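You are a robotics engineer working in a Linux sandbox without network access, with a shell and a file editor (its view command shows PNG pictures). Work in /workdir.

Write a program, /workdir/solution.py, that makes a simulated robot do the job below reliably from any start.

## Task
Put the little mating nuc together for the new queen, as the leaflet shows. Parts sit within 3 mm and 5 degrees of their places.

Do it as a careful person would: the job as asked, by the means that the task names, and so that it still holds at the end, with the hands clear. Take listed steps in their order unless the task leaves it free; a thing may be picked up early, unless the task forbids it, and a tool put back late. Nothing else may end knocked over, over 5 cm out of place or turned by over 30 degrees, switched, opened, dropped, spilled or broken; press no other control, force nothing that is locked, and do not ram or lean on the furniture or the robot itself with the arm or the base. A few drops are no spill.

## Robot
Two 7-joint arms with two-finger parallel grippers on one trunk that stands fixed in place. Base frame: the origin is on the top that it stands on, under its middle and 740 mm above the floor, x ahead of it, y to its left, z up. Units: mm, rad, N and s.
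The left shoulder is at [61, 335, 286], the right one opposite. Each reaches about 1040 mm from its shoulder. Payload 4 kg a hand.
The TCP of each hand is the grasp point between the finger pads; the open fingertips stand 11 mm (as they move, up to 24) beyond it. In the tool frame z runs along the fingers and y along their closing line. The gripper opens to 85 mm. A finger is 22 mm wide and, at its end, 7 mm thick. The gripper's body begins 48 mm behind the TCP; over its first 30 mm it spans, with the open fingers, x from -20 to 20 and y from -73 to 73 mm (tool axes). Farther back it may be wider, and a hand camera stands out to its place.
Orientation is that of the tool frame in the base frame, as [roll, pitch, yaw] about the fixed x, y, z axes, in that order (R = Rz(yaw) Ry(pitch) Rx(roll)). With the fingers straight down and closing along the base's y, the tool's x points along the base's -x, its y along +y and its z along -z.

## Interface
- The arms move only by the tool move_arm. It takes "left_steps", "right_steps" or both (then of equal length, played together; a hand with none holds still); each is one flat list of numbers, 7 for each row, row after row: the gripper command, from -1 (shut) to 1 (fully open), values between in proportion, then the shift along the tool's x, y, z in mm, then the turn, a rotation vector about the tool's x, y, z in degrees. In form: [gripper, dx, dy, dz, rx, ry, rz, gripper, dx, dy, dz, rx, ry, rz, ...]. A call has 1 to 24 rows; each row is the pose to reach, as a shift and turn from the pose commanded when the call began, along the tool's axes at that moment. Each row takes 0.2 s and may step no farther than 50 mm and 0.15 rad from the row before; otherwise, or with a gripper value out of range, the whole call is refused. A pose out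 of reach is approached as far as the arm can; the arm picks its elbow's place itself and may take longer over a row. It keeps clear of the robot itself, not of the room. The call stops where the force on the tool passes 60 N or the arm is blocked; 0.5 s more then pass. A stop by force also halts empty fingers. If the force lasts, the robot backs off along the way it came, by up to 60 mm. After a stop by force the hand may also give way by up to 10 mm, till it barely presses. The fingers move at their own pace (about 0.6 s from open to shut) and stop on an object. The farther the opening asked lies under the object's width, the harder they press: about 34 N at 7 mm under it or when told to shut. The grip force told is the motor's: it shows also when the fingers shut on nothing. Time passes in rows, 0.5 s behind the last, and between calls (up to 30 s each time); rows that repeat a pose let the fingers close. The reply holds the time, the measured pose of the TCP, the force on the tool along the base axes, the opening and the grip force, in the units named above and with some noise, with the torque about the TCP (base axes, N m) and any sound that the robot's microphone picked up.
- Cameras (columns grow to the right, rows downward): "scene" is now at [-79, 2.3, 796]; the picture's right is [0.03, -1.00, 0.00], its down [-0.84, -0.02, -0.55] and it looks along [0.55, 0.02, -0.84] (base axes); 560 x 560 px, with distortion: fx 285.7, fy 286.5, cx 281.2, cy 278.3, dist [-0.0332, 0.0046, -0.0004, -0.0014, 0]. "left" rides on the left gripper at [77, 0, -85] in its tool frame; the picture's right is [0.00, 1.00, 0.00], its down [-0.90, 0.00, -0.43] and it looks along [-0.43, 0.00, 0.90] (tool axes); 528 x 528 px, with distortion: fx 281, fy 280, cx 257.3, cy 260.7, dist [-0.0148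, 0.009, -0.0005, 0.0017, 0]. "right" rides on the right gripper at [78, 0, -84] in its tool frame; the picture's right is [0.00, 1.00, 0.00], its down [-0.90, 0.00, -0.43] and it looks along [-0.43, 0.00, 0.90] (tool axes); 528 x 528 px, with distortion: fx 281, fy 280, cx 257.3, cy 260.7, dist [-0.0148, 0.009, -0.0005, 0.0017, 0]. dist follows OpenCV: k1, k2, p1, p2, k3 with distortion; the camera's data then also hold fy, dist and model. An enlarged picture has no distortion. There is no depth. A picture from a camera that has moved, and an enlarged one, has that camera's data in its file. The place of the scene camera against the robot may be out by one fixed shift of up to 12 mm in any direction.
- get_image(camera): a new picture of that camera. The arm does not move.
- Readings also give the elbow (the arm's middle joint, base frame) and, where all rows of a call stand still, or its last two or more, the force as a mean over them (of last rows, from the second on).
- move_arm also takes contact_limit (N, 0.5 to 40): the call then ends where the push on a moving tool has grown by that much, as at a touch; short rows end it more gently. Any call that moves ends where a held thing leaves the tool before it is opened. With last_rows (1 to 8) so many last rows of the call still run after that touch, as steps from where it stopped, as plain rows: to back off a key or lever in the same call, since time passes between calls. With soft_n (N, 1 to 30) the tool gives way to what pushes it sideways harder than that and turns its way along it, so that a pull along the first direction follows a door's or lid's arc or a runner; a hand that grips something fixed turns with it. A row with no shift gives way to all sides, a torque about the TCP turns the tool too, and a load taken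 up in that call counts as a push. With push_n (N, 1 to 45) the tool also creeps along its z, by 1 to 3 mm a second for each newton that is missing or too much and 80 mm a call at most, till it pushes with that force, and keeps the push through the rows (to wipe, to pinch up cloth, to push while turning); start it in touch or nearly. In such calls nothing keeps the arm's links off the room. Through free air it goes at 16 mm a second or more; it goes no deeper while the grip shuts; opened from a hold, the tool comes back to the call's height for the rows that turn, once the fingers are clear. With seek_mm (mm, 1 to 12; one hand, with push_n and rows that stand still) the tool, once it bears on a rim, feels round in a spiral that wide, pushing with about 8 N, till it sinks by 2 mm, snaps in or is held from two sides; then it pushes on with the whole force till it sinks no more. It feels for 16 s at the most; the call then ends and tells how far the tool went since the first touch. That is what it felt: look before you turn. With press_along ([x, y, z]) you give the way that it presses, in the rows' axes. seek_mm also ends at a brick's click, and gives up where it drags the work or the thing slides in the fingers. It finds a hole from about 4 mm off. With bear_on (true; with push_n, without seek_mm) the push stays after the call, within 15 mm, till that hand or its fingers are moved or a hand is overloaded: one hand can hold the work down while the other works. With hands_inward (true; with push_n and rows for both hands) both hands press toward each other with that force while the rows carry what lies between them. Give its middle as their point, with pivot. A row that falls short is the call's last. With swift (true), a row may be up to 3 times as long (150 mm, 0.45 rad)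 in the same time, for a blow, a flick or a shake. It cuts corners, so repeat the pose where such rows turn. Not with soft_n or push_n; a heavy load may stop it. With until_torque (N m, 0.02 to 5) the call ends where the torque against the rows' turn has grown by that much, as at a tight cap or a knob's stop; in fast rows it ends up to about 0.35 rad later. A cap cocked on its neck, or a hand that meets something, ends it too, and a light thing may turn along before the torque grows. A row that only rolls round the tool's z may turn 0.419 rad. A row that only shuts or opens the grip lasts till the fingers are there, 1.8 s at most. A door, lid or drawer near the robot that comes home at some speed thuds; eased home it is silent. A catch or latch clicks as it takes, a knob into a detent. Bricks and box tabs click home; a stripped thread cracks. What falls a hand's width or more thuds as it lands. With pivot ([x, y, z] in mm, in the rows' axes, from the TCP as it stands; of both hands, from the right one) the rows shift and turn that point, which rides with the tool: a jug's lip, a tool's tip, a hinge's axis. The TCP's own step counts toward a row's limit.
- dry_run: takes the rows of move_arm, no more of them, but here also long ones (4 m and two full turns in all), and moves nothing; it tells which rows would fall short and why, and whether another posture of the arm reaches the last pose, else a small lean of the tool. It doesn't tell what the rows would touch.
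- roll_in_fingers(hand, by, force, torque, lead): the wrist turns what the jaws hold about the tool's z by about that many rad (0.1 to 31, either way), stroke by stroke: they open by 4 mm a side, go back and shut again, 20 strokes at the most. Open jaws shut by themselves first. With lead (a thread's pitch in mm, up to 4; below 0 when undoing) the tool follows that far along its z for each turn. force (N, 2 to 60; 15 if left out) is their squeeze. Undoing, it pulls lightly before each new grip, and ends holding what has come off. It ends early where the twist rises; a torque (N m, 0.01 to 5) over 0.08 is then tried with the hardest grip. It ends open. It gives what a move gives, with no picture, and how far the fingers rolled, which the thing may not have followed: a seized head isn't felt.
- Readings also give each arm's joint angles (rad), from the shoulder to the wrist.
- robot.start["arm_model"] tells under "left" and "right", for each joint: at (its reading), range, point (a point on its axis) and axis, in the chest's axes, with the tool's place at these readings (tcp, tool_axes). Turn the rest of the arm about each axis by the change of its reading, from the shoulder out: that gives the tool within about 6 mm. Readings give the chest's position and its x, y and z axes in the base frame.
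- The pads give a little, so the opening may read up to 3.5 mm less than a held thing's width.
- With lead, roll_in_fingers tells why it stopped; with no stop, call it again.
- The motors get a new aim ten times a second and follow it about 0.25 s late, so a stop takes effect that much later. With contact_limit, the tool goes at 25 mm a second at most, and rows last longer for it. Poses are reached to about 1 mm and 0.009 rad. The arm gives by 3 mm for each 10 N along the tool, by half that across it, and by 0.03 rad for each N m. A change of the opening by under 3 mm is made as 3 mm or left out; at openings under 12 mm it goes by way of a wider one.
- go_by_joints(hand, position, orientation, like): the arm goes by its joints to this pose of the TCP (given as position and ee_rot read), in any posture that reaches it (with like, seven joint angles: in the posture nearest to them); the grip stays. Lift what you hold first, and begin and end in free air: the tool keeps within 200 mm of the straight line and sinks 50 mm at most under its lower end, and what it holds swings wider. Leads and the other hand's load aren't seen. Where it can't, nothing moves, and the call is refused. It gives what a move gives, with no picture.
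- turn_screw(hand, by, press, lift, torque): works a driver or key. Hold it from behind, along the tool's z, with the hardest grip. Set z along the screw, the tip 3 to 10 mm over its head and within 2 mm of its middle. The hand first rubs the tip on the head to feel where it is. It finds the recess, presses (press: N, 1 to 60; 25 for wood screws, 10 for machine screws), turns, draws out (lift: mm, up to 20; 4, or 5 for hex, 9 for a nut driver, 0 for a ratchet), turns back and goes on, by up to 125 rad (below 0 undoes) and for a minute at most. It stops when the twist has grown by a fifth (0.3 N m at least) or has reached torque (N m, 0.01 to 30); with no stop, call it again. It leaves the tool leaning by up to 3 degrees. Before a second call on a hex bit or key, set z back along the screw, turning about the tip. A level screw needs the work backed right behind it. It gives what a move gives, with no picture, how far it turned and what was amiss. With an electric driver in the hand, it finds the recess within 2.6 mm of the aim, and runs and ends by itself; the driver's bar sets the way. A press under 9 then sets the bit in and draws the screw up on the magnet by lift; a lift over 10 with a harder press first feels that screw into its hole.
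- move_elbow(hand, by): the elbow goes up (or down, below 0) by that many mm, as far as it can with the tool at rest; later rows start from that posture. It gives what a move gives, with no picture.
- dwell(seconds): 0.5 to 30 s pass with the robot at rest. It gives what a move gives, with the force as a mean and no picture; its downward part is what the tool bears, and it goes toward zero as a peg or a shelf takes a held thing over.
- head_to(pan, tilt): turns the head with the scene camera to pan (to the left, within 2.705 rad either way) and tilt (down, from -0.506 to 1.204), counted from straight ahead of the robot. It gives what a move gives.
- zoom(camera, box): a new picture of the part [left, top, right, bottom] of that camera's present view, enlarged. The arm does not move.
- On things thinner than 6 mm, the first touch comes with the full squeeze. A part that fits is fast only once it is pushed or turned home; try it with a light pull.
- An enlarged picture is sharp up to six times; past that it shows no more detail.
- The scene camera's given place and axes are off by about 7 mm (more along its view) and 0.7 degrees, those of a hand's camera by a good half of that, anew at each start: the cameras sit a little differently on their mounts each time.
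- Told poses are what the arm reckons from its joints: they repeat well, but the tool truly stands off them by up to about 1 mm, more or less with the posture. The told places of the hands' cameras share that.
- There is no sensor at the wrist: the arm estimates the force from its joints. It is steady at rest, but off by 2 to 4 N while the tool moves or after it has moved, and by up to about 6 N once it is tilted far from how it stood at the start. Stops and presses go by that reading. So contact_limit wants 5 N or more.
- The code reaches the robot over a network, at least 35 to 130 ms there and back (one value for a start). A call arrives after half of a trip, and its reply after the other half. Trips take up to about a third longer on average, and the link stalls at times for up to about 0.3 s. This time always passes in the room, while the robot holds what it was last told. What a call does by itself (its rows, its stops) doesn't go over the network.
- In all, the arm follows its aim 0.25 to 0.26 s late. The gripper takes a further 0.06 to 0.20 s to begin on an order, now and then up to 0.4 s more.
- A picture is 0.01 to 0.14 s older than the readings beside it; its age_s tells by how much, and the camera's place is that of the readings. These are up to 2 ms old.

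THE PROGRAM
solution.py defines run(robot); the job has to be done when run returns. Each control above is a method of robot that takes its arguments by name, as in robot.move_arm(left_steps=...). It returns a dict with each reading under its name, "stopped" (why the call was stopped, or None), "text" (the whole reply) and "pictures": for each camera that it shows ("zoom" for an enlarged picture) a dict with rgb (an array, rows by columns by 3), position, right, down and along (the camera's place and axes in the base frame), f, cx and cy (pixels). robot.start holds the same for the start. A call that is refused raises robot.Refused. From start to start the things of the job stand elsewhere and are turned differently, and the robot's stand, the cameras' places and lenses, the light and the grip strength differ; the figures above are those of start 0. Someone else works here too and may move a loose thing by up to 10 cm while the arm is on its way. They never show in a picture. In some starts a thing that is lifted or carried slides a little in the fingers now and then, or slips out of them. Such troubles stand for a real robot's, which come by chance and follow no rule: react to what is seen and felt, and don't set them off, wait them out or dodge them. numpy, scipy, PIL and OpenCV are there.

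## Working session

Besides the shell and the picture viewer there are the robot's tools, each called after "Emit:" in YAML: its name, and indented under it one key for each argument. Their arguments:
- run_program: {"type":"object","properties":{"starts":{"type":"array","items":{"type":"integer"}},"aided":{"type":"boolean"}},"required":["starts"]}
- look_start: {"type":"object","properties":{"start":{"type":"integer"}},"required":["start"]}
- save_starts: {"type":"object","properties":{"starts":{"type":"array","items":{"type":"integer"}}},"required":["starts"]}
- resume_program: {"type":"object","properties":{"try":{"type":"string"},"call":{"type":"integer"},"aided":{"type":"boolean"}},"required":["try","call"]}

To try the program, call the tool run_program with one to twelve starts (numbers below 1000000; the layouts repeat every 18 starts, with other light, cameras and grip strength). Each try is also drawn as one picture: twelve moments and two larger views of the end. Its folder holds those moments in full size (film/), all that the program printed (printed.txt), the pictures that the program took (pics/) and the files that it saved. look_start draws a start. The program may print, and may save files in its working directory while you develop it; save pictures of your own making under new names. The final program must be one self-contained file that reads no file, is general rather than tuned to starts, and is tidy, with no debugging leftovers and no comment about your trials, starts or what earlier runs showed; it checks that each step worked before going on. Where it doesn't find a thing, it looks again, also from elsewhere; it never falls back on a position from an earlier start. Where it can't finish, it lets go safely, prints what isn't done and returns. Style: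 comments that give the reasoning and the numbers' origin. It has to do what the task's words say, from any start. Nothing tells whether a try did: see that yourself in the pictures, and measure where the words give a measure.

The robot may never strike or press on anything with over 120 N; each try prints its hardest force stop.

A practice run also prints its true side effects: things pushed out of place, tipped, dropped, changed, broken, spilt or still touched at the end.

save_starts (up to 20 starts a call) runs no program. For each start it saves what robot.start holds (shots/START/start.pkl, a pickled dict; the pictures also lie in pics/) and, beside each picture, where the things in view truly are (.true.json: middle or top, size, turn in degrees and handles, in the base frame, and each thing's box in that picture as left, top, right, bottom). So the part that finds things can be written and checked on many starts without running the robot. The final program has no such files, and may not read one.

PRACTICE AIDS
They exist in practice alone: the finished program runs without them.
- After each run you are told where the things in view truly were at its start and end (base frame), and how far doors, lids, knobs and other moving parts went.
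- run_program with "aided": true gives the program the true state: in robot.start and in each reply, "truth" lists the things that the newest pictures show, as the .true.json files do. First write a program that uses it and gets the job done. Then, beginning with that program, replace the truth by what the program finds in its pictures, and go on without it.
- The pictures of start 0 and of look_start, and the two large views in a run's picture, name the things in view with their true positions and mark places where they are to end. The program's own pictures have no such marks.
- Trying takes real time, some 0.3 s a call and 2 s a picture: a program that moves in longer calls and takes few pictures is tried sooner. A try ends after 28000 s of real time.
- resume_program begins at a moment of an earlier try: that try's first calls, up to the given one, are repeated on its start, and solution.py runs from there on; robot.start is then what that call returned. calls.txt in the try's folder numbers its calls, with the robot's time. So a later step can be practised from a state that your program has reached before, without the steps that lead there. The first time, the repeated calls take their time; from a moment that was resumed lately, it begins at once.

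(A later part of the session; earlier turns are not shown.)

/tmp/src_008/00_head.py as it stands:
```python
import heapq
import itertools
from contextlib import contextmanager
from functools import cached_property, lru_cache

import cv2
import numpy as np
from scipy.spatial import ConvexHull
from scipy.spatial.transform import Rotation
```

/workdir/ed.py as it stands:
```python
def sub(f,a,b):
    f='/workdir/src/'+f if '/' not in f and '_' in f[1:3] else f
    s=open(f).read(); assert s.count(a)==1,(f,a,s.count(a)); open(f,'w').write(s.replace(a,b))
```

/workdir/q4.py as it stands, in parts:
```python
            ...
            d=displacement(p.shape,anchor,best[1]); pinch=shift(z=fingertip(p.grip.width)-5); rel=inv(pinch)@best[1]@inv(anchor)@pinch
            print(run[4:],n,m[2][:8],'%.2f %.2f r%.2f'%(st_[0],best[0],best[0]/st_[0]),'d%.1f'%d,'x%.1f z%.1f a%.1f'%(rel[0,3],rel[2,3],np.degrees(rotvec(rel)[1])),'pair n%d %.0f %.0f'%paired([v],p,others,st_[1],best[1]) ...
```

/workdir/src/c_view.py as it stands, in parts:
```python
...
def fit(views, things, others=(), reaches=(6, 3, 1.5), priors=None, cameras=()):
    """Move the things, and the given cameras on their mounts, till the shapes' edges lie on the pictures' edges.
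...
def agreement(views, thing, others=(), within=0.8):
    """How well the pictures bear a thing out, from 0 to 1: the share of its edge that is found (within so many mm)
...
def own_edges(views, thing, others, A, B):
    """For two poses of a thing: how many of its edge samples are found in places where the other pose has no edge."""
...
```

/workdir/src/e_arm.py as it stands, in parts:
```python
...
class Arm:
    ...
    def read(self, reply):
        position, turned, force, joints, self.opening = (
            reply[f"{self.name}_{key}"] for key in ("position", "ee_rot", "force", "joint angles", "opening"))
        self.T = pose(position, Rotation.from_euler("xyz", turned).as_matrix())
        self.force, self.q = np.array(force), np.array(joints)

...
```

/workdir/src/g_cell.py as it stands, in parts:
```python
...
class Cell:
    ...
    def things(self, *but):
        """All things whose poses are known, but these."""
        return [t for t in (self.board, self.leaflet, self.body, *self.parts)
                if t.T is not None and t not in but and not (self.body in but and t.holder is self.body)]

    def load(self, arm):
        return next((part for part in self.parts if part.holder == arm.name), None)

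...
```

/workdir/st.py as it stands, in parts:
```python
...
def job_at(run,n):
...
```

View /workdir/m.png

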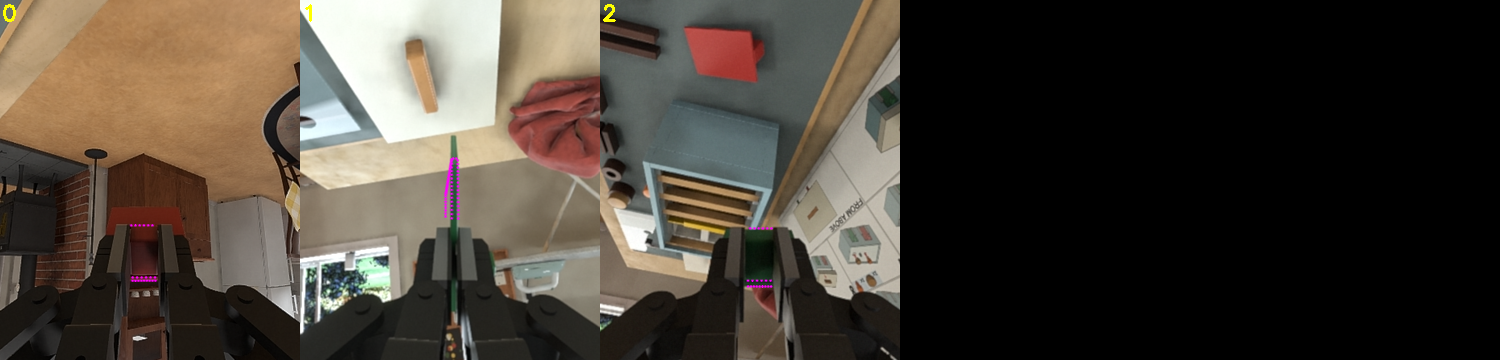

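```bash
cd /workdir && ls && wc -l src/*.py && diff -rq src bak_028; grep -n "def track_held" -A75 src/h_watch.py
```

```text
bak_024
bak_025
bak_026
bak_027
bak_028
big.py
body.pkl
build.py
c1.py
c2.py
c3.py
c4.py
c5.py
cal1.pkl
cal13.pkl
cal2.pkl
cal4.pkl
cal7.pkl
cases.pk
chk.py
col.pkl
data.py
dbg.py
dev.py
dimfit.py
drop.py
drop2.py
e1.py
e2.py
ed.py
edge.py
edge2.py
evr.py
evs.py
evs_a_0.pk
evs_old_0.pk
evs_src_0.pk
f0.txt
f1.txt
flip.py
flip2.py
held.py
lg.py
lib0.py
lib1.py
m.png
m1.png
meet.py
meet_new0.txt
meet_new1.txt
meet_old0.txt
meet_old1.txt
mkcases.py
mkres.py
mont.py
mos.py
nd.py
nd2.py
nd3.py
ov.py
ov1.py
p1.py
p10.py
p2.py
p3.py
p4.py
p5.py
p6.py
p7.py
p8.py
p9.py
pics
q1.py
q10.py
q11.py
q12.py
q13.py
q14.py
q15.py
q16.py
q17.py
q18.py
q19.py
q2.py
q20.py
q21.py
q22.py
q23.py
q24.py
q25.py
q26.py
q27.py
q28.py
q29.py
q3.py
q30.py
q31.py
q32.py
q4.py
q40.py
q5.py
q6.py
q7.py
q8.py
q9.py
rect.py
res.py
ri.py
rp.py
rs.py
rs2.py
rs3.py
runs
scan.py
shots
sim.py
slips.py
solution.py
src
st.py
start0
t1.py
t10.py
t11.py
t12.py
t2.py
t20.py
t21.py
t22.py
t23.py
t24.py
t25.py
t26.py
t3.py
t4.py
t5.py
t6.py
t7.py
t8.py
t9.py
tab.py
tab2.py
var_a.py
x1.py
    19 src/00_head.py
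   253 src/a_geo.py
   131 src/b_parts.py
   288 src/c_view.py
   203 src/d_find.py
   104 src/e_arm.py
   147 src/f_grips.py
   265 src/g_cell.py
   287 src/h_watch.py
   611 src/i_job.py
  2308 total
241:    def track_held(self, part, views, fresh=False, side=None):
242-        """Bring a held part's pose up to date from its own hand's pictures; tells by how many mm it has slipped.
243-
244-        One camera judges depth poorly, so the pose is kept tied to the anchor unless another agrees clearly better.
245-        With a picture from the side, by the other hand, the body is fitted too, and so is that camera's place, because
246-        the two arms' readings disagree by a millimetre or two.
247-        """
248-        others, anchor, body, cameras = self.things(), part.anchor, self.body.T, []
249-        pinch = shift(z=fingertip(part.grip.width) - 5)
250-        if side:
251-            cameras, views = [Camera(side.camera.name)], views + [side]
252-            cameras[0].cast, side.told, side.camera = side.camera.cast, side.T, cameras[0]
253-
254-        def attempt(start, reaches, slide, swing):
255-            part.T, self.body.T = start, body
256-            priors = {part: (start, [slide, 0.3, slide, 0.004, swing, swing if part.shape is CROWN else 0.004])}
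257-            if side:
258-                priors[self.body], side.camera.mount = standing(body, 2, 2), np.eye(4)
259-            fit(views, list(priors), others, reaches, priors, cameras)
260-            # Its weight can only draw it outward; that it sits deeper than was thought takes two cameras to prove.
261-            inward = -(inv(pinch) @ part.T @ inv(anchor) @ pinch)[2, 3]
262-            return agreement(views, part, others) * (inward < (20 if side else 3)), part.T, self.body.T
263-
264-        reaches = (4, 2.5, 1.5, 1) if fresh or side else (1.5, 1)
265-        steady = attempt(anchor, reaches, 1.5, 0.015) if fresh else attempt(anchor, reaches, 0.7, 0.005)
266-        loose = [attempt(anchor, (3, 1.5, 1), 3, 0.05), attempt(shift(z=4.5) @ anchor, (3, 1.5, 1), 3, 0.05),
267-                 attempt(anchor, (10, 5, 2.5, 1.5, 1), 6, 0.15)]
268-        agreed = max(result[0] for result in (steady, *loose)) / SEEN  # the poorer, the farther it may have swung
269-        swings = [(12, 2), (-12, 2)] * int(agreed < 2.5)
270-        swings += [(0, 6), (25, 2), (-25, 2), (45, 2), (-45, 2)] * int(agreed < 1.5)
271-        loose += [attempt(pinch @ shift(z=dz) @ turn(EY, a) @ inv(pinch) @ anchor, (8, 4, 2, 1), 6, 0.15)
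272-                  for a, dz in swings]
273-        if fresh and not part.round:  # it may have been moved along the pads while the hand came down
274-            shifted = [part.grip.bent(aside, 0, 0, 0) for aside in (-45, -30, -15, 15, 30, 45)]
275-            loose += [attempt(inv(g.T), (8, 4, 2, 1), 6, 0.05) for g in shifted if bearing(part.shape, g) > 20]
276-        best = max(loose, key=lambda result: result[0])
277-        slip = displacement(part.shape, anchor, best[1])
278-        slipped = best[0] > max(1.15 * steady[0], SEEN) and slip > 1.2
279-        if slipped and best[0] < 1.6 * steady[0] + 0.05:  # most edges lie alike in both poses; the others must decide
280-            old, new = own_edges(views, part, others, steady[1], best[1])
281-            slipped = new > 3 * old + 2.5
282-        _, part.T, self.body.T = best if slipped else steady
283-        if slipped or fresh:
284-            part.anchor = part.T
285-        return slip * slipped
286-
287-
```

```bash
cd /workdir && cat build.py && grep -n "def own_edges" -A32 src/*.py && grep -n "own_edges\|track_held" src/*.py
```

```text
import glob,sys
s=''.join(open(f).read() for f in sorted(glob.glob('/workdir/src/*.py')))
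if 'final' not in sys.argv: s+='\n\n'+open('/workdir/dbg.py').read()+''.join(open(f).read() for f in sys.argv[1:])
open('/workdir/solution.py','w').write(s); print(len(s.splitlines()),'lines')
src/c_view.py:276:def own_edges(views, thing, others, A, B):
src/c_view.py-277-    """For two poses of a thing: how many of its edge samples are found in places where the other pose has no edge."""
src/c_view.py-278-    counts = np.zeros(2)
src/c_view.py-279-    for view in views:
src/c_view.py-280-        pair = [Match(view, Thing(thing.shape, T, thing.holder), [t for t in others if t is not thing], 1.6)
src/c_view.py-281-                for T in (A, B)]
src/c_view.py-282-        for i, (mine, theirs) in enumerate((pair, pair[::-1])):
src/c_view.py-283-            if mine.count and theirs.count:
src/c_view.py-284-                way = (mine.pixels[:, None] - theirs.pixels) * mine.mm[:, None, None]
src/c_view.py-285-                near = np.linalg.norm(way, axis=2) < thing.shape.gap
src/c_view.py-286-                shared = near & (np.abs(np.sum(way * theirs.across, 2)) < 1.2)
src/c_view.py-287-                counts[i] += mine.misses(0.8)[1][~shared.any(1)].sum()
src/c_view.py-288-    return counts
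src/c_view.py:276:def own_edges(views, thing, others, A, B):
src/h_watch.py:163:                mine, theirs = own_edges(part.views, part, others, part.T, T)
src/h_watch.py:182:        proof = own_edges(views, body, self.things(), *poses)
src/h_watch.py:241:    def track_held(self, part, views, fresh=False, side=None):
src/h_watch.py:280:            old, new = own_edges(views, part, others, steady[1], best[1])
src/i_job.py:347:        self.track_held(part, [self.look(arm)], fresh=True)
src/i_job.py:367:        self.track_held(part, [self.look(giver)])
src/i_job.py:379:        self.track_held(part, [self.look(taker)], fresh=True)
src/i_job.py:429:        if not self.onlooker and self.track_held(part, views) > 2.5:  # so large a slip needs two eyes to measure it
src/i_job.py:440:            self.track_held(part, views, side=side)
src/i_job.py:474:        self.track_held(part, [self.look(arm)])  # it may have stayed behind while the fingers slid on
```

```bash
cd /workdir && sed -n 255,500p src/i_job.py
```

```text
        """For a part that lies against something: a hand, its pose with the shut fingertips behind the part, and the
        level shift that would push the part into the open; or None."""
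        skin, middle = part.shape.skin, middle_of(part)
        spots, normals = apply(part.T, skin["points"]), skin["normals"] @ part.T[:3, :3].T
        tall = self.things(part, self.board) + [self.mast]
        around = tall + [Thing(RACKS, self.board.T)]

        def distances(points, things):
            return np.min([t.shape.distance(apply(inv(t.place(self.tools())), points)) for t in things], 0)

        def gap_at(way, things):
            return distances(apply(pose(way) @ part.T, part.shape.probes), things).min()

        def free(arm, tool, way):
            gaps = [self.gap(pose(k * way) @ tool, 0, around) for k in np.linspace(0, 1, 5)]
            if min(*gaps, self.gap(tool, 0, [part])) > 2:
                with self.imagined(self.other(arm), *self.other(arm).parked):
                    return self.route(arm, backed(tool, HOVER))
            return None

        least, options = min(gap_at(0 * EX, around), 0) - 1.5, []
        for degrees, length in itertools.product(range(0, 360, 15), (50, 85, 120)):
            way = apply(turn(EZ, degrees), length * EX)
            inside = (BOARD.high - np.abs(apply(inv(self.board.T), middle + way)))[:2].min()
            gain = min(gap_at(way, tall), inside, 60)  # even without any, a push may bring down a part that leans
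            if inside > 20 and min(gap_at(k * way, around) for k in np.linspace(0.1, 1, 7)) > least:
                # A push that is out of line with the part's middle turns it more than it moves it.
                behind = spots[(normals @ unit(way) < -0.7) & (distances(spots - 20 * unit(way), tall + [part]) > 12)]
                aside = np.abs((behind - middle) @ unit(np.cross(EZ, way)))
                options += [(aside[i] - gain + length / 10, behind[i], way) for i in np.argsort(aside)[:12:3]]
        for _, spot, way in sorted(options, key=lambda option: option[0])[:100]:
            for slant, yaw, arm in itertools.product((0, 20, -20), range(0, 360, 90), self.arms.values()):
                tool = turn(way, slant) @ turn(EZ, yaw + np.degrees(np.arctan2(way[1], way[0]))) @ DOWN
                tool = backed(pose(spot - 20 * unit(way)) @ tool, fingertip(0))
                tool = raised(tool, max(spot[2] - 4, MAT + 2) - apply(tool, gripper_probes(0)[0])[:, 2].min())
                if free(arm, tool, way):
                    return arm, tool, way
        return None

    # ---- doing

    def close_on(self, arm, part, grip, T):
        """Feel the way to a grip on a part at T and shut the jaws; they must stop at the part's width."""
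        tool, opening = T @ grip.T, arm.asked
        self.play(arm, rows_between(arm.T, backed(tool, 22), mm=17))
        goal = unturned(tool, arm.T, fingertip(grip.width) * EZ)
        if self.feel_to(arm, goal, start=backed(goal, 22)) and (apart(arm.T, goal) < 1.2 or self.feel_to(arm, goal)):
            if not part.round and bearing(part.shape, grip.bent(0, -2, 0, 0)) < 0.6 * bearing(part.shape, grip):
                # For so shallow a grip the tips feel for the ground, and back off by as far as shutting swings them.
                swing = fingertip(grip.width) - fingertip(opening)
                touched = not self.feel_to(arm, backed(goal, -4 - swing), mm=1.5)
                self.play(arm, [backed(arm.T, swing + 0.5)])
                T = arm.T @ inv(grip.T) if touched else T
            self.jaws(arm, 0)
            if max(grip.width - 4, 0.8) < arm.opening < grip.width + 2.5:
                part.holder, part.grip, part.views, part.fallen = arm.name, grip, [], False
                part.T = part.anchor = pinched(part, inv(arm.T) @ T)
                return
            self.jaws(arm, opening)
        self.play(arm, rows_between(arm.T, backed(tool, HOVER), mm=20))
        raise Trouble(f"the {arm.name} hand got no proper grip on the {part.name}")

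    def reach_for(self, part):
        """Bring a hand to just short of a grip on the part; gives the hand and the grip, or None if there is no way."""
        for pressed in (False, True):
            for arm, grip, opening in itertools.islice(self.ways_to_take(part, pressed), 3):
                self.park(self.other(arm))
                if way := self.plan_or_tidy(arm, self.way_to_grip, part, grip, opening):
                    arm.asked = opening
                    self.travel(arm, way[0][-1], way[0])
                    return arm, grip
        return None

    def pick(self, part):
        part.sure = False
        found = self.reach_for(part)
        if found is None:
            raise Hemmed(f"there is no way to take the {part.name} and put it in")
        (arm, grip), before = found, part.T
        opening = arm.asked
        score = self.track(part, part.views + [self.look(arm, middle_of(part), part.shape.radius + 25)])
        if score < SEEN * (1 if part.views else 2) or displacement(part.shape, before, part.T) > 7:
            raise Trouble(f"the {part.name} is not where it was")
        if self.room(part, part.T, part.T @ grip.T, grip.width, opening - grip.width) < -0.5 * self.restless:
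            raise Hemmed(f"there is no room for the fingers at the {part.name}")
        part.source = part.T
        self.close_on(arm, part, grip, part.T)
        up = self.lifted(part, arm.T, grip)
        if not self.feel_to(arm, pose(15 * unit(up[:3, 3] - arm.T[:3, 3])) @ arm.T, force=18):
            self.let_go(arm, part, opening)
            raise Trouble(f"the {part.name} is caught on something")
        self.travel(arm, up, rows_between(arm.T, up, mm=25))
        self.track_held(part, [self.look(arm)], fresh=True)

    def let_go(self, arm, part, opening):
        """Open so far and draw back; once the fingers are clear they open fully, to be out of the camera's way."""
        part.T, part.holder, part.sure = part.place(self.tools()), None, False
        self.jaws(arm, opening)
        clear, away = backed(arm.T, 14), backed(arm.T, HOVER)
        room = self.gap(away, 85, self.obstacles(arm)) > 10
        self.play(arm, [clear] + rows_between(clear, away, mm=25) + [away], then_open=85 if room else None)

    def hand_over(self, giver, part):
        """Pass the part to the other hand in the air, into a grip by which it can be put in."""
        taker = self.other(giver)
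        self.park(taker)
        plan = self.plan_or_tidy(giver, self.plan_meeting, part)
        if plan is None:
            self.set_down(giver, part)
            raise Trouble(f"the {part.name} can't be put in as it was held")
        grip, rows = plan
        self.travel(giver, rows[-1], rows)
        self.track_held(part, [self.look(giver)])
        taker.asked = min(grip.width + 12, 85)
        seen = Thing(part.shape, part.place(self.tools()))  # the part as the taker's own camera places it
        self.travel(taker, backed(seen.T @ grip.T, HOVER))
        if self.track(seen, [self.look(taker, middle_of(seen), part.shape.radius + 25)], part) < SEEN / 2:
            self.set_down(giver, part)
            raise Trouble(f"the {part.name} is not held as was thought")
        opening = part.grip.width + 12
        self.close_on(taker, part, grip, seen.T)
        self.jaws(giver, opening)
        self.play(giver, rows_between(giver.T, backed(giver.T, 70), mm=20))
        self.park(giver)
        self.track_held(part, [self.look(taker)], fresh=True)

    def set_down(self, arm, part):
        self.park(self.other(arm))
        rows = self.plan_or_tidy(arm, self.plan_laying, part)
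        if not rows:
            raise Trouble(f"there is no place to lay the {part.name} down")
        if len(rows) > 2:
            self.travel(arm, rows[-3], rows[:-2])
        self.play(arm, rows[-2:], contact_limit=7)  # by feel, in case the part hangs lower than it seems to
        self.feel_to(arm, raised(rows[-1], -13), mm=2)
        self.let_go(arm, part, part.grip.width + 12)

    def make_room(self, part):
        """Lay aside the loose part that is in the way of the most grips on this one; if there is none, push this one
        away from what it lies against."""
        holds = [(part.T @ grip.T, grip.width + 8) for grip in part.grips if lean(part.T @ grip.T) < STEEPEST]
        holds = [hold for hold in holds if self.gap(*hold, [self.board, self.body]) > -2]
        blame = {other: sum(self.gap(*hold, [other]) < min(self.gap(*hold, []), 2) for hold in holds)
                 for other in self.parts if other is not part and other.T is not None and other.holder is None}
        if any(blame.values()):
            other = max(blame, key=blame.get)
            self.find(other)
            self.pick(other)
            self.set_down(self.arms[other.holder], other)
        elif plan := self.plan_push(part):
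            arm, tool, way = plan
            self.park(self.other(arm))
            arm.asked = 0
            self.travel(arm, backed(tool, HOVER))
            if not self.feel_to(arm, backed(tool, -3)):
                self.play(arm, [raised(arm.T, 1)])
            self.feel_to(arm, pose(way) @ arm.T, force=10)
            self.play(arm, rows_between(arm.T, backed(pose(-5 * unit(way)) @ arm.T, HOVER), mm=20))
            part.T, part.views = pose(way * 0.7) @ part.T, []  # as a rule it turns and lags behind

    def call_onlooker(self, arm, part, seat):
        """Bring the other hand to where it sees the part going in, if it can get there and hasn't been called yet."""
        if self.onlooker is None:
            self.onlooker = False
            with suppress(Trouble):
                points = apply(self.body.T @ raised(seat, part.stops[1][2]), part.shape.hull)
                self.go_and_see(self.other(arm), points, (), (65, 55, 75), (300, 360), [part, self.body], 35)
                self.onlooker = self.other(arm)

    def sight(self, arm, part, seat, close=False):
        """Measure the held part and the body in the same pictures, so that the camera's own errors cancel."""
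        key, anchor, before = apply(part.place(self.tools()), part.key), part.anchor, self.body.T
        views = [self.look(arm, key, 70)] if close and part.shape.radius < 100 else []
        views.append(self.look(arm))
        if not self.onlooker and self.track_held(part, views) > 2.5:  # so large a slip needs two eyes to measure it
            self.call_onlooker(arm, part, seat)
            if self.onlooker:
                part.anchor = anchor
        side = self.onlooker and self.look(self.onlooker, middle_of(self.body) + 40 * EZ, 170)
        # A body that was moved far fits in many wrong places; it needs a proper search.
        score = self.track(self.body, [side] if side else views)
        self.body.sure = score > 0.75 * SEEN and displacement(BODY, before, self.body.T) < 7
        if not self.body.sure:
            raise Trouble("the nuc body is not where it was")
        if side:
            self.track_held(part, views, side=side)

    def misfit(self, part, lower=0):
        """How far a part, set so many mm lower, is from its seat, where 1 is the task's 3 mm or 5 degrees."""
        T = raised(inv(self.body.T) @ part.place(self.tools()), -lower)
        return min(max(np.linalg.norm(apply(T, part.shape.middle) - apply(seat, part.shape.middle)) / 3,
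                       (tilt(T) if part.round else angle(T, seat)) / 5) for seat in part.seats)

    def try_entry(self, arm, part, seat, stops, nudge):
        """Lower the part from stop to stop, setting it right on the way; tells whether it got home."""
        def tool(stop):
            return unturned(self.at_stop(seat, stop + nudge, part.T), arm.T, apply(part.T, part.key))

        def lower(above, stop, force=7, mm=3):
            return self.feel_to(arm, tool(stop), force, mm, tool(above)) and arm.T[2, 3] < tool(stop)[2, 3] + 1.5

        above = stops[0]
        for number, stop in enumerate(stops[1:]):
            if not lower(above, stop, mm=3 if number else 5):
                return False
            self.sight(arm, part, seat, close=not number)
            off = apply(arm.T @ part.T, part.key) - apply(tool(stop) @ part.T, part.key)
            if number and displacement(part.shape, arm.T @ part.T, tool(stop) @ part.T) > 3:
                return False  # a corner is caught, and the part turns in the fingers
            above = stop
            if not number and (np.linalg.norm(off[:2]) > 0.6 or angle(arm.T, tool(stop)) > 0):
                above = stop - 3 * EZ  # the last free millimetres serve to set it right
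                lower(stop, above)
        # A part that is home stops the hand within a millimetre or two of where it should, or slips a little.
        if lower(above, 3 * EZ, part.push, 3 if above[2] < 30 else 5):
            lower(3 * EZ, -5 * EZ, part.push, 1.5)
        reached = (inv(self.body.T) @ arm.T @ part.T)[2, 3] - seat[2, 3]
        if not -3.7 < reached < 2.2:
            return False
        self.track_held(part, [self.look(arm)])  # it may have stayed behind while the fingers slid on
        return self.misfit(part, reached) < 0.9

    def rise_to(self, arm, part, seat, stop):
        """Straight up, till the part is at least as high as this stop."""
        rise = self.at_stop(seat, stop, part.T)[2, 3] - arm.T[2, 3]
        if rise > 0:
            self.play(arm, rows_between(arm.T, raised(arm.T, rise), mm=10))

    def seat_part(self, arm, part, seat):
        """Try the entry till it works: three times as measured, then a little to each side. Tells whether it did."""
        # The roof hides the body from the hand that holds it; and two eyes may do what one has failed at.
        stops, self.onlooker, doubt = part.stops, None, part.shape is ROOF or self.restless
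        nudges = [0 * EX] * 3 + [mm * sign * way for mm in (0.8, 1.6) for way in part.nudges for sign in (1, -1)]
        for count, nudge in enumerate(nudges):
            if doubt or count == 2:
                self.call_onlooker(arm, part, seat)
            for _ in range(3):
                self.sight(arm, part, seat)
                goal = self.at_stop(seat, stops[0], part.T)
                if displacement(part.shape, arm.T @ part.T, goal @ part.T) < 4:
                    break
                if self.room_at_seat(part, seat, part.T, part.grip.width) < -1.5:
                    return False
                self.feel_to(arm, goal)
            if self.try_entry(arm, part, seat, stops, nudge):
                return True
```

```bash
cd /workdir && cat slips.py | head -50; cat src/00_head.py
```

```text
import glob,re
for f in sorted(glob.glob('runs/0*/log.txt')):
    if f[5:8]<'008': continue
    L=open(f).read().split('\n'); 
    for i,l in enumerate(L):
        if 'has left the fingers' in l and not any('DROP' in x for x in L[i-4:i]):
            mv=[x for x in L[max(0,i-12):i] if re.match(r'#\d+ t\d+',x)]
            if len(mv)<2: continue
            a=mv[-1].split(); prev=[m for m in mv[:-1] if m.split()[2]==a[2]]
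            z=lambda m: re.search(r'\(\S+ \S+ ([-\d.]+)\|',m).group(1)
            # time since the grip
            g=[x for x in L[:i] if re.match(r'#\d+ t\d+ . jaws<close_on',x)]
            tg=int(g[-1].split()[1][1:]) if g else 0
            print(f[5:-8],l[18:-24],a[2],a[3][:40],a[4],'z',z(prev[-1]) if prev else '?',z(mv[-1]),'t since grip',int(mv[-2].split()[1][1:])-tg,int(a[1][1:])-tg)
"""Put the mating nuc together in the leaflet's order: body, queen excluder, feeder, three comb frames, the two slides,
crown board, cork and cell plug, roof.

Every thing is modelled as a few convex solids. It is found in the pictures by its colours, and placed by fitting the
model's edges to the pictures' edges. The fits have a millimetre of play or less, so a carried part and the nuc are
measured in the same pictures, and the part is lowered by feel. A part that lies awkwardly is passed from hand to hand.
After any trouble the part and the nuc are sought anew, and the step begins again from where they are then.
"""
import heapq
import itertools
from contextlib import contextmanager, suppress
from functools import cached_property, lru_cache

import cv2
import numpy as np
from scipy.spatial import ConvexHull
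from scipy.spatial.transform import Rotation
```

```bash
cd /workdir && cat big.py; cat held.py | head -60
```

```text
from st import *
import glob,re,io,contextlib
ims=[]
for f in sorted(glob.glob('runs/02[3-8]*/log.txt'))+sorted(glob.glob('runs/01[5-9]*/log.txt')):
    t=open(f).read(); run=f.split('/')[1]
    for m in re.finditer(r'view (\d+) (\w+) (\w+).*\n   track ([a-z ]+) ([\d.]+) d[\d.]+ SLIP ([\d.]+) +slid \((\S+) (\S+) (\S+)\|(\S+) (\S+) (\S+)\)',t):
        if abs(float(m.group(11)))<19 or float(m.group(6))<15: continue
        n=int(m.group(1))
        with contextlib.redirect_stdout(io.StringIO()): job,v=job_at(run,n)
        p=job.load(job.arms[m.group(2)]); new=p.T
        old=v.state[3+job.parts.index(p)][0]; o=job.things()
        p.T=old; fit([v],[p],o,(4,2.5,1.5,1),{p:(old,[1.5,.3,1.5,.004,.015,.004])}); old=p.T; so=agreement([v],p,o); no=len(v.outline(p,job.things(p)))
        p.T=new; nn=len(v.outline(p,job.things(p)))
        print(len(ims),run,n,p.name,m.group(3),'ang',m.group(11),'old %.2f new %s'%(so,m.group(5)),'outline',no,nn,'own',own_edges([v],p,o,old,new).round(1))
        im=overlay(v,[p],job.things(p))[60:420,110:410].copy(); cv2.putText(im,str(len(ims)),(2,20),0,.7,(0,255,255),2); ims.append(im)
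ims+=[ims[0]*0]*(-len(ims)%5)
cv2.imwrite('m.png',np.vstack([np.hstack(ims[i:i+5]) for i in range(0,len(ims),5)]))
from st import *
import glob,re,io,contextlib
cases=[]
for f in sorted(glob.glob('runs/02[4-7]*/log.txt')):
    t=open(f).read(); run=f.split('/')[1]
    for m in re.finditer(r'view (\d+) (\w+) (\w+).*\n   track ([a-z ]+) ([\d.]+) d[\d.]+ (SLIP)?.*slid',t):
        if 0.2<float(m.group(5))<0.4 and not m.group(6) and 'JOINT' not in m.group(0): cases.append((run,int(m.group(1)),m.group(2),m.group(3),m.group(5)))
k,K=int(sys.argv[1]),int(sys.argv[2]); print(len(cases))
for run,n,h,who,sc in cases[k::K]:
    with contextlib.redirect_stdout(io.StringIO()): job,v=job_at(run,n)
    p=job.load(job.arms[h])
    if p is None: continue
    a=p.T; s=job.track_held(p,[v])
    if s: print(run,n,p.name,who,sc,'-> %.2f slip %.1f ang %.1f'%(agreement([v],p,job.things()),s,angle(a,p.T)),flush=True)
```

```bash
cd /workdir && export OMP_NUM_THREADS=1 OPENBLAS_NUM_THREADS=1 && cat > own.py <<'E'
from st import *
import glob,re,io,contextlib
cases=[]
for f in sorted(glob.glob('runs/02[3-8]*/log.txt')):
    t=open(f).read(); run=f.split('/')[1]
    for m in re.finditer(r'view (\d+) (\w+) (\w+).*\n   track ([a-z ]+) ([\d.]+) d[\d.]+ SLIP ([\d.]+) +slid \((\S+) (\S+) (\S+)\|(\S+) (\S+) (\S+)\)',t):
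        cases.append((run,m))
k,K=int(sys.argv[1]),int(sys.argv[2]); print(len(cases))
for run,m in cases[k::K]:
        n=int(m.group(1))
        with contextlib.redirect_stdout(io.StringIO()): job,v=job_at(run,n)
        p=job.load(job.arms[m.group(2)])
        if p is None: continue
        new=p.T
        old=v.state[3+job.parts.index(p)][0]; o=job.things()
        p.T=old; fit([v],[p],o,(4,2.5,1.5,1),{p:(old,[1.5,.3,1.5,.004,.015,.004])}); old=p.T; so=agreement([v],p,o)
        p.T=new; sn=float(m.group(5))
        if sn<1.6*so+.05: continue
        a,b=own_edges([v],p,o,old,new)
        print('*' if b<1.5*a else ' ',run,n,p.name,m.group(3),'slip',m.group(6),'ang',m.group(11),'old %.2f new %s'%(so,m.group(5)),'own %.1f %.1f'%(a,b),flush=True)
E
(timeout 550 python own.py 0 2 > o0.txt 2>&1 & timeout 550 python own.py 1 2 > o1.txt 2>&1; wait); wc -l o0.txt o1.txt; cat o0.txt o1.txt | sort -r | head -70
```

```text
  12 o0.txt
   8 o1.txt
  20 total
59
59
* 028_start151 60 vent slide hand_over slip 49.2 ang -46.4 old 0.09 new 0.25 own 6.5 7.2
* 026_start112 83 entrance slide hand_over slip 50.1 ang -43.0 old 0.10 new 0.23 own 20.4 4.8
* 023_start82 119 cell plug try_entry slip 6.5 ang 12.4 old 0.14 new 0.36 own 12.3 0.0
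  028_start153 60 vent slide hand_over slip 51.0 ang -44.6 old 0.02 new 0.26 own 1.6 4.6
  028_start143 94 entrance slide sight slip 4.0 ang 2.6 old 0.34 new 0.65 own 0.0 25.3
  027_start131 213 vent slide try_entry slip 1.4 ang 0.8 old 0.14 new 0.30 own 4.2 16.7
  027_start125 69 vent slide sight slip 10.0 ang 6.7 old 0.20 new 0.59 own 6.2 45.1
  025_start99 61 vent slide sight slip 4.2 ang 2.8 old 0.16 new 0.39 own 0.4 24.2
  025_start98 63 vent slide try_entry slip 1.6 ang 0.6 old 0.15 new 0.30 own 0.0 7.1
  025_start105 77 entrance slide sight slip 6.0 ang 3.6 old 0.27 new 0.65 own 0.8 32.1
  025_start104 73 entrance slide sight slip 4.9 ang 1.7 old 0.16 new 0.41 own 0.0 26.0
  025_start104 48 comb frame pick slip 8.2 ang 1.2 old 0.26 new 0.51 own 2.7 15.2
  024_start92 66 vent slide sight slip 4.3 ang 3.5 old 0.18 new 0.43 own 1.6 23.8
  024_start92 128 roof pick slip 29.7 ang -12.4 old 0.05 new 0.28 own 1.1 34.8
  024_start89 95 vent slide pick slip 7.3 ang -4.4 old 0.29 new 0.60 own 4.0 38.7
  024_start89 63 vent slide sight slip 5.1 ang 1.1 old 0.31 new 0.56 own 0.0 24.7
  024_start89 113 entrance slide sight slip 5.0 ang 3.6 old 0.25 new 0.60 own 0.0 27.1
  023_start82 61 vent slide hand_over slip 10.2 ang -6.5 old 0.23 new 0.44 own 1.4 11.9
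```

```bash
cd /workdir && grep -n "view 119" -B12 -A22 runs/023_start82/log.txt | cut -c1-170
```

```text
504-   track cell plug 0.36 d0.2   slid (0.4 0.1 0.0|-0.0 0.3 0.0) inbody (23.2 -84.4 63.6|91.7 0.1 -16.9)
505-#337 t610 r travel<insert n=15 (412.5 57.5 193.8|179.4 42.2 134.1) err [0.1 0.4 0.8] 0.48 F [-1.4 -0.3 -1.3] o23.6 [1.5 0.8 0.5 1.3 0.3 1.3 1.2] 
506-#338 view 116 right sight<seat_part<insert
507-   track cell plug 0.23 d0.1   slid (0.3 0.1 -0.0|-0.0 0.3 0.0) inbody (-17.4 0.3 138.4|0.2 -0.4 -0.3)
508-   track nuc body 0.72 d0.7 (434.7 60.3 9.2|-0.0 -0.0 45.0) 
509-#339 t612 r feel_to<lower<try_entry<seat_part n=6 (412.2 57.1 163.9|179.9 42.6 135.0) err [ 0.   0.1 -0.3] 0.24 F [-0.2  0.8 -1.1] o23.6  
510-#340 view 117 right sight<try_entry<seat_part<insert
511-#341 view 118 right sight<try_entry<seat_part<insert
512-   track cell plug 0.26 d0.1   slid (0.2 0.1 -0.1|-0.0 0.3 0.0) inbody (-17.8 -0.2 108.4|-0.2 -0.1 0.1)
513-   track nuc body 0.67 d0.4 (434.6 60.6 9.4|-0.0 -0.0 45.0) 
514-#342 t615 r feel_to<lower<try_entry<seat_part n=8 (411.8 57.0 141.2|180.0 42.5 135.0) err [-0.1 -0.4 -0.1] 0.08 F [-0.3 -0.3 -1. ] o23.6  
515-#343 t617 r feel_to<lower<try_entry<seat_part n=6 (412.0 57.4 138.8|-179.9 42.8 134.9) err [0.1 0.  5.5] 0.36 F [-2.  -0.2 10.6] o23.6  
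516:#344 view 119 right try_entry<seat_part<insert
517-   track cell plug 0.36 d6.6 SLIP 6.5  slid (-4.4 0.1 4.9|-0.0 12.4 0.0) inbody (-18.1 2.9 80.5|11.6 0.1 -0.2)
518-   ENTRY cell plug False (-0.1 2.9 -2.0|11.6 0.1 -0.2)
519-#345 t619 r rise_to<seat_part<insert n=4 (411.7 57.2 164.0|179.9 42.5 134.9) err [-0.3 -0.2 -5.6] 0.34 F [ 0.2 -0.1  0. ] o23.6  
520-#346 view 120 right sight<seat_part<insert
521-   track cell plug 0.30 d0.1   slid (-4.5 0.1 4.9|-0.0 12.4 0.0) inbody (-18.3 3.2 105.8|11.9 -0.0 -0.1)
522-   track nuc body 0.67 d0.9 (434.4 60.0 8.8|-0.0 -0.1 45.0) 
523-#347 t620 r rise_to<insert n=3 (412.1 57.0 192.2|179.9 42.5 134.9) err [ 0.4 -0.2  0.3] 0.00 F [-0.6 -1.  -2. ] o23.6  
524-!!!! Trouble('the cell plug does not go in')
525-==== install cell plug
526-#348 t624 r travel<park<free_arm_for<inspect n=12 (441.0 -420.7 349.6|-179.7 -0.2 135.0) err [ 1.  -0.7 -0.4] 0.36 F [-1.  -1.4 -1. ] o23.6 [ 0.4  0.2  0.8  1.5 -0.2 
527-#349 t627 l travel<go_and_see<inspect<find n=9 (455.9 73.6 211.0|180.0 16.5 30.1) err [2.  1.9 0.9] 0.09 F [0.1 0.7 0.5] o84.8 [ 0.6  0.6  0.3  1.4 -0.4  1.4 -0.7] 
528-#350 view 121 left inspect<find
529-#351 t632 l travel<go_and_see<inspect<find n=20 (404.5 5.7 199.1|-179.9 31.5 -119.9) err [-0.7 -1.4 -0.1] 0.09 F [-0.3  3.4  0.3] o84.8 [ 1.   0.7 -0.1  1.4  0.5  1.4
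530-#352 view 122 left inspect<find
531-   best nuc body inspect<find 0.68 0.68 0.68 0.67 0.67 0.67 (435.3 60.6 8.9|-0.1 0.1 -135.2)
532-#353 t640 l travel<park n=10 (440.3 419.3 349.3|-179.9 0.2 -120.1) err [ 0.3 -0.7 -0.7] 0.29 F [1.  1.1 1.2] o84.8 [-0.1  0.2  0.1  1.5 -0.   1.4  2.4] 
533-#355 t649 r travel<set_down<hand_over n=28 (246.0 -54.2 59.4|172.4 -18.0 -47.9) err [ 0.7 -0.4  0.1] 0.22 F [-2.3  0.8 -0.4] o23.2 [ 1.6  0.7  0.6  2.  -0.2  0.8 -1.8
534-#356 t651 r feel_to<set_down<hand_over n=7 (245.1 -54.1 48.2|172.6 -17.8 -48.0) err [-0.2 -0.3  1.9] 0.08 F [-2.2  0.8  2.8] o23.2  
535-#357 t652 r jaws<let_go<set_down<hand_over n=1 (244.9 -54.4 47.1|172.6 -17.8 -48.0) err [-0.2 -0.3 -1.1] 0.00 F [-1.1  0.7  0. ] o36.4  
536-#358 t654 r let_go<set_down<hand_over n=4 (239.2 -37.3 98.7|172.5 -17.6 -47.8) err [ 0.2 -0.1 -0.3] 0.32 F [-0.8 -2.4 -0.2] o85.2  
537-!!!! Trouble("the cell plug can't be put in as it was held")
538-==== install cell plug
```

```bash
cd /workdir && python - <<'E'
from ed import sub
sub('h_watch.py','''        if slipped and best[0] < 1.6 * steady[0] + 0.05:  # most edges lie alike in both poses; the others must decide
            old, new = own_edges(views, part, others, steady[1], best[1])
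            slipped = new > 3 * old + 2.5
''','''        if slipped:  # most edges lie alike in both poses; the others must bear it out, the more so if it is close
            old, new = own_edges(views, part, others, steady[1], best[1])
            slipped = new > (3 * old + 2.5 if best[0] < 1.6 * steady[0] + 0.05 else 1.5 * old)
''')
E
awk 'length>120' src/*.py; python build.py final; python -m pyflakes solution.py 2>/dev/null | head; python -c "import solution"; sed -n 500,611p src/i_job.py
```

```text
2308 lines
                return True
            stops = [part.stops[1] + 6 * EZ] + part.stops[1:]
            if arm.T[2, 3] > self.at_stop(seat, stops[0], part.T)[2, 3] + 3:  # stopped where it should have had room
                stops, doubt = part.stops, True
            self.rise_to(arm, part, seat, stops[0])
        return False

    def insert(self, arm, part, seat, rows):
        self.travel(arm, rows[-1], rows)
        try:
            if not self.seat_part(arm, part, seat):
                self.body.sure = False
                raise Trouble(f"the {part.name} does not go in")
        except Trouble:
            if part.held:
                self.rise_to(arm, part, seat, part.stops[0])
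            raise
        self.let_go(arm, part, part.grip.width + RELEASE)
        # The touch has told that it is in. It could still have come up with the fingers, or fallen over.
        view = self.look(arm)
        self.track(self.body, [view])
        part.T = placed = self.body.T @ seat
        there, in_sight = agreement([view], part, self.things()), len(view.outline(part, self.things(part))) > 60
        best = self.track(part, [view])
        sunk = min(part.T[2, 3] - placed[2, 3], 0)  # it can't lie too low; one camera just judges depth poorly
        if in_sight and (best < SEEN / 2 or (self.misfit(part, sunk) > 0.8 and there < 0.75 * best)):
            raise Trouble(f"the {part.name} may not sit right")
        part.T = placed

    def install(self, part):
        self.find(self.body)
        self.finishes.clear()
        for arm in self.arms.values():  # a hold that has had its chances is given up
            held = self.load(arm)
            if held and (held is not part or (self.restless and self.restless % 2 == 0)):
                self.set_down(arm, held)
        for other in self.parts:  # one that fell as it was laid aside has to be known before a hand comes near it
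            if other.fallen and other.T is None and other is not part:
                with suppress(Trouble):
                    self.find(other)
        if not part.held:
            self.find(part, afresh=self.restless in (1, 4))
            if self.misfit(part) < 3 and part.views:
                self.track(self.body, part.views)
            if self.misfit(part) < 0.85:
                return
            try:
                self.pick(part)
            except Hemmed:
                if self.restless:
                    self.make_room(part)
                raise
        self.park(self.other(self.arms[part.holder]))
        plan = self.plan_or_tidy(self.arms[part.holder], self.plan_entry, part)
        if plan is None:
            self.hand_over(self.arms[part.holder], part)
            plan = self.plan_or_tidy(self.arms[part.holder], self.plan_entry, part)
        if plan is None:
            raise Trouble(f"there is no way to the {part.name}'s place")
        self.insert(self.arms[part.holder], part, *plan)

    def get_bearings(self):
        """Survey the table, anew if that goes wrong; tells whether it worked."""
        for _ in range(3):
            for thing in (self.board, self.leaflet, self.body, *self.parts):
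                thing.T = None
            try:
                self.survey()
                return True
            except Exception as trouble:
                print(f"Looking again: {trouble}")
        return False

    def work_through(self, step):
        """Put in the parts of one step; returns those left. One that can't be taken now waits for the others, unless
        it has fallen into the nuc, where they would press it down."""
        left, failures = list(step), {part: 0 for part in step}
        while left and failures[left[0]] < TRIES:
            part = left[0]
            self.restless = max(failures[part] - 1, 0) % 8
            try:
                self.install(part)
            except Exception as trouble:  # a refused call or a fit that breaks down is a failed try like any other
                print(f"Trying again: {trouble}")
                failures[part] += 1
                if isinstance(trouble, Hemmed) and self.beside_nuc(middle_of(part)[None])[0] > 0:
                    left.append(left.pop(0))
                continue
            part.T, part.holder = inv(self.body.T) @ part.T, self.body
            left.remove(part)
            print(f"The {part.name} is in.")
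        return left

    def clear_away(self):
        """Lay down what is still held and take both hands away."""
        for arm in self.arms.values():
            for action in (lambda: self.load(arm) and self.set_down(arm, self.load(arm)), lambda: self.park(arm)):
                try:
                    action()
                except (Trouble, self.robot.Refused) as trouble:
                    print(f"While clearing away: {trouble}")


def run(robot):
    job = Job(robot)
    if job.get_bearings():
        for step in job.steps:
            if job.work_through(step):  # a part is left out, and the next step would shut it out for good
                break
    job.clear_away()
    missing = [part.name for part in job.parts if part.holder is not job.body]
    print("Not done: " + ", ".join(missing) if missing else "The nuc is put together.")
```

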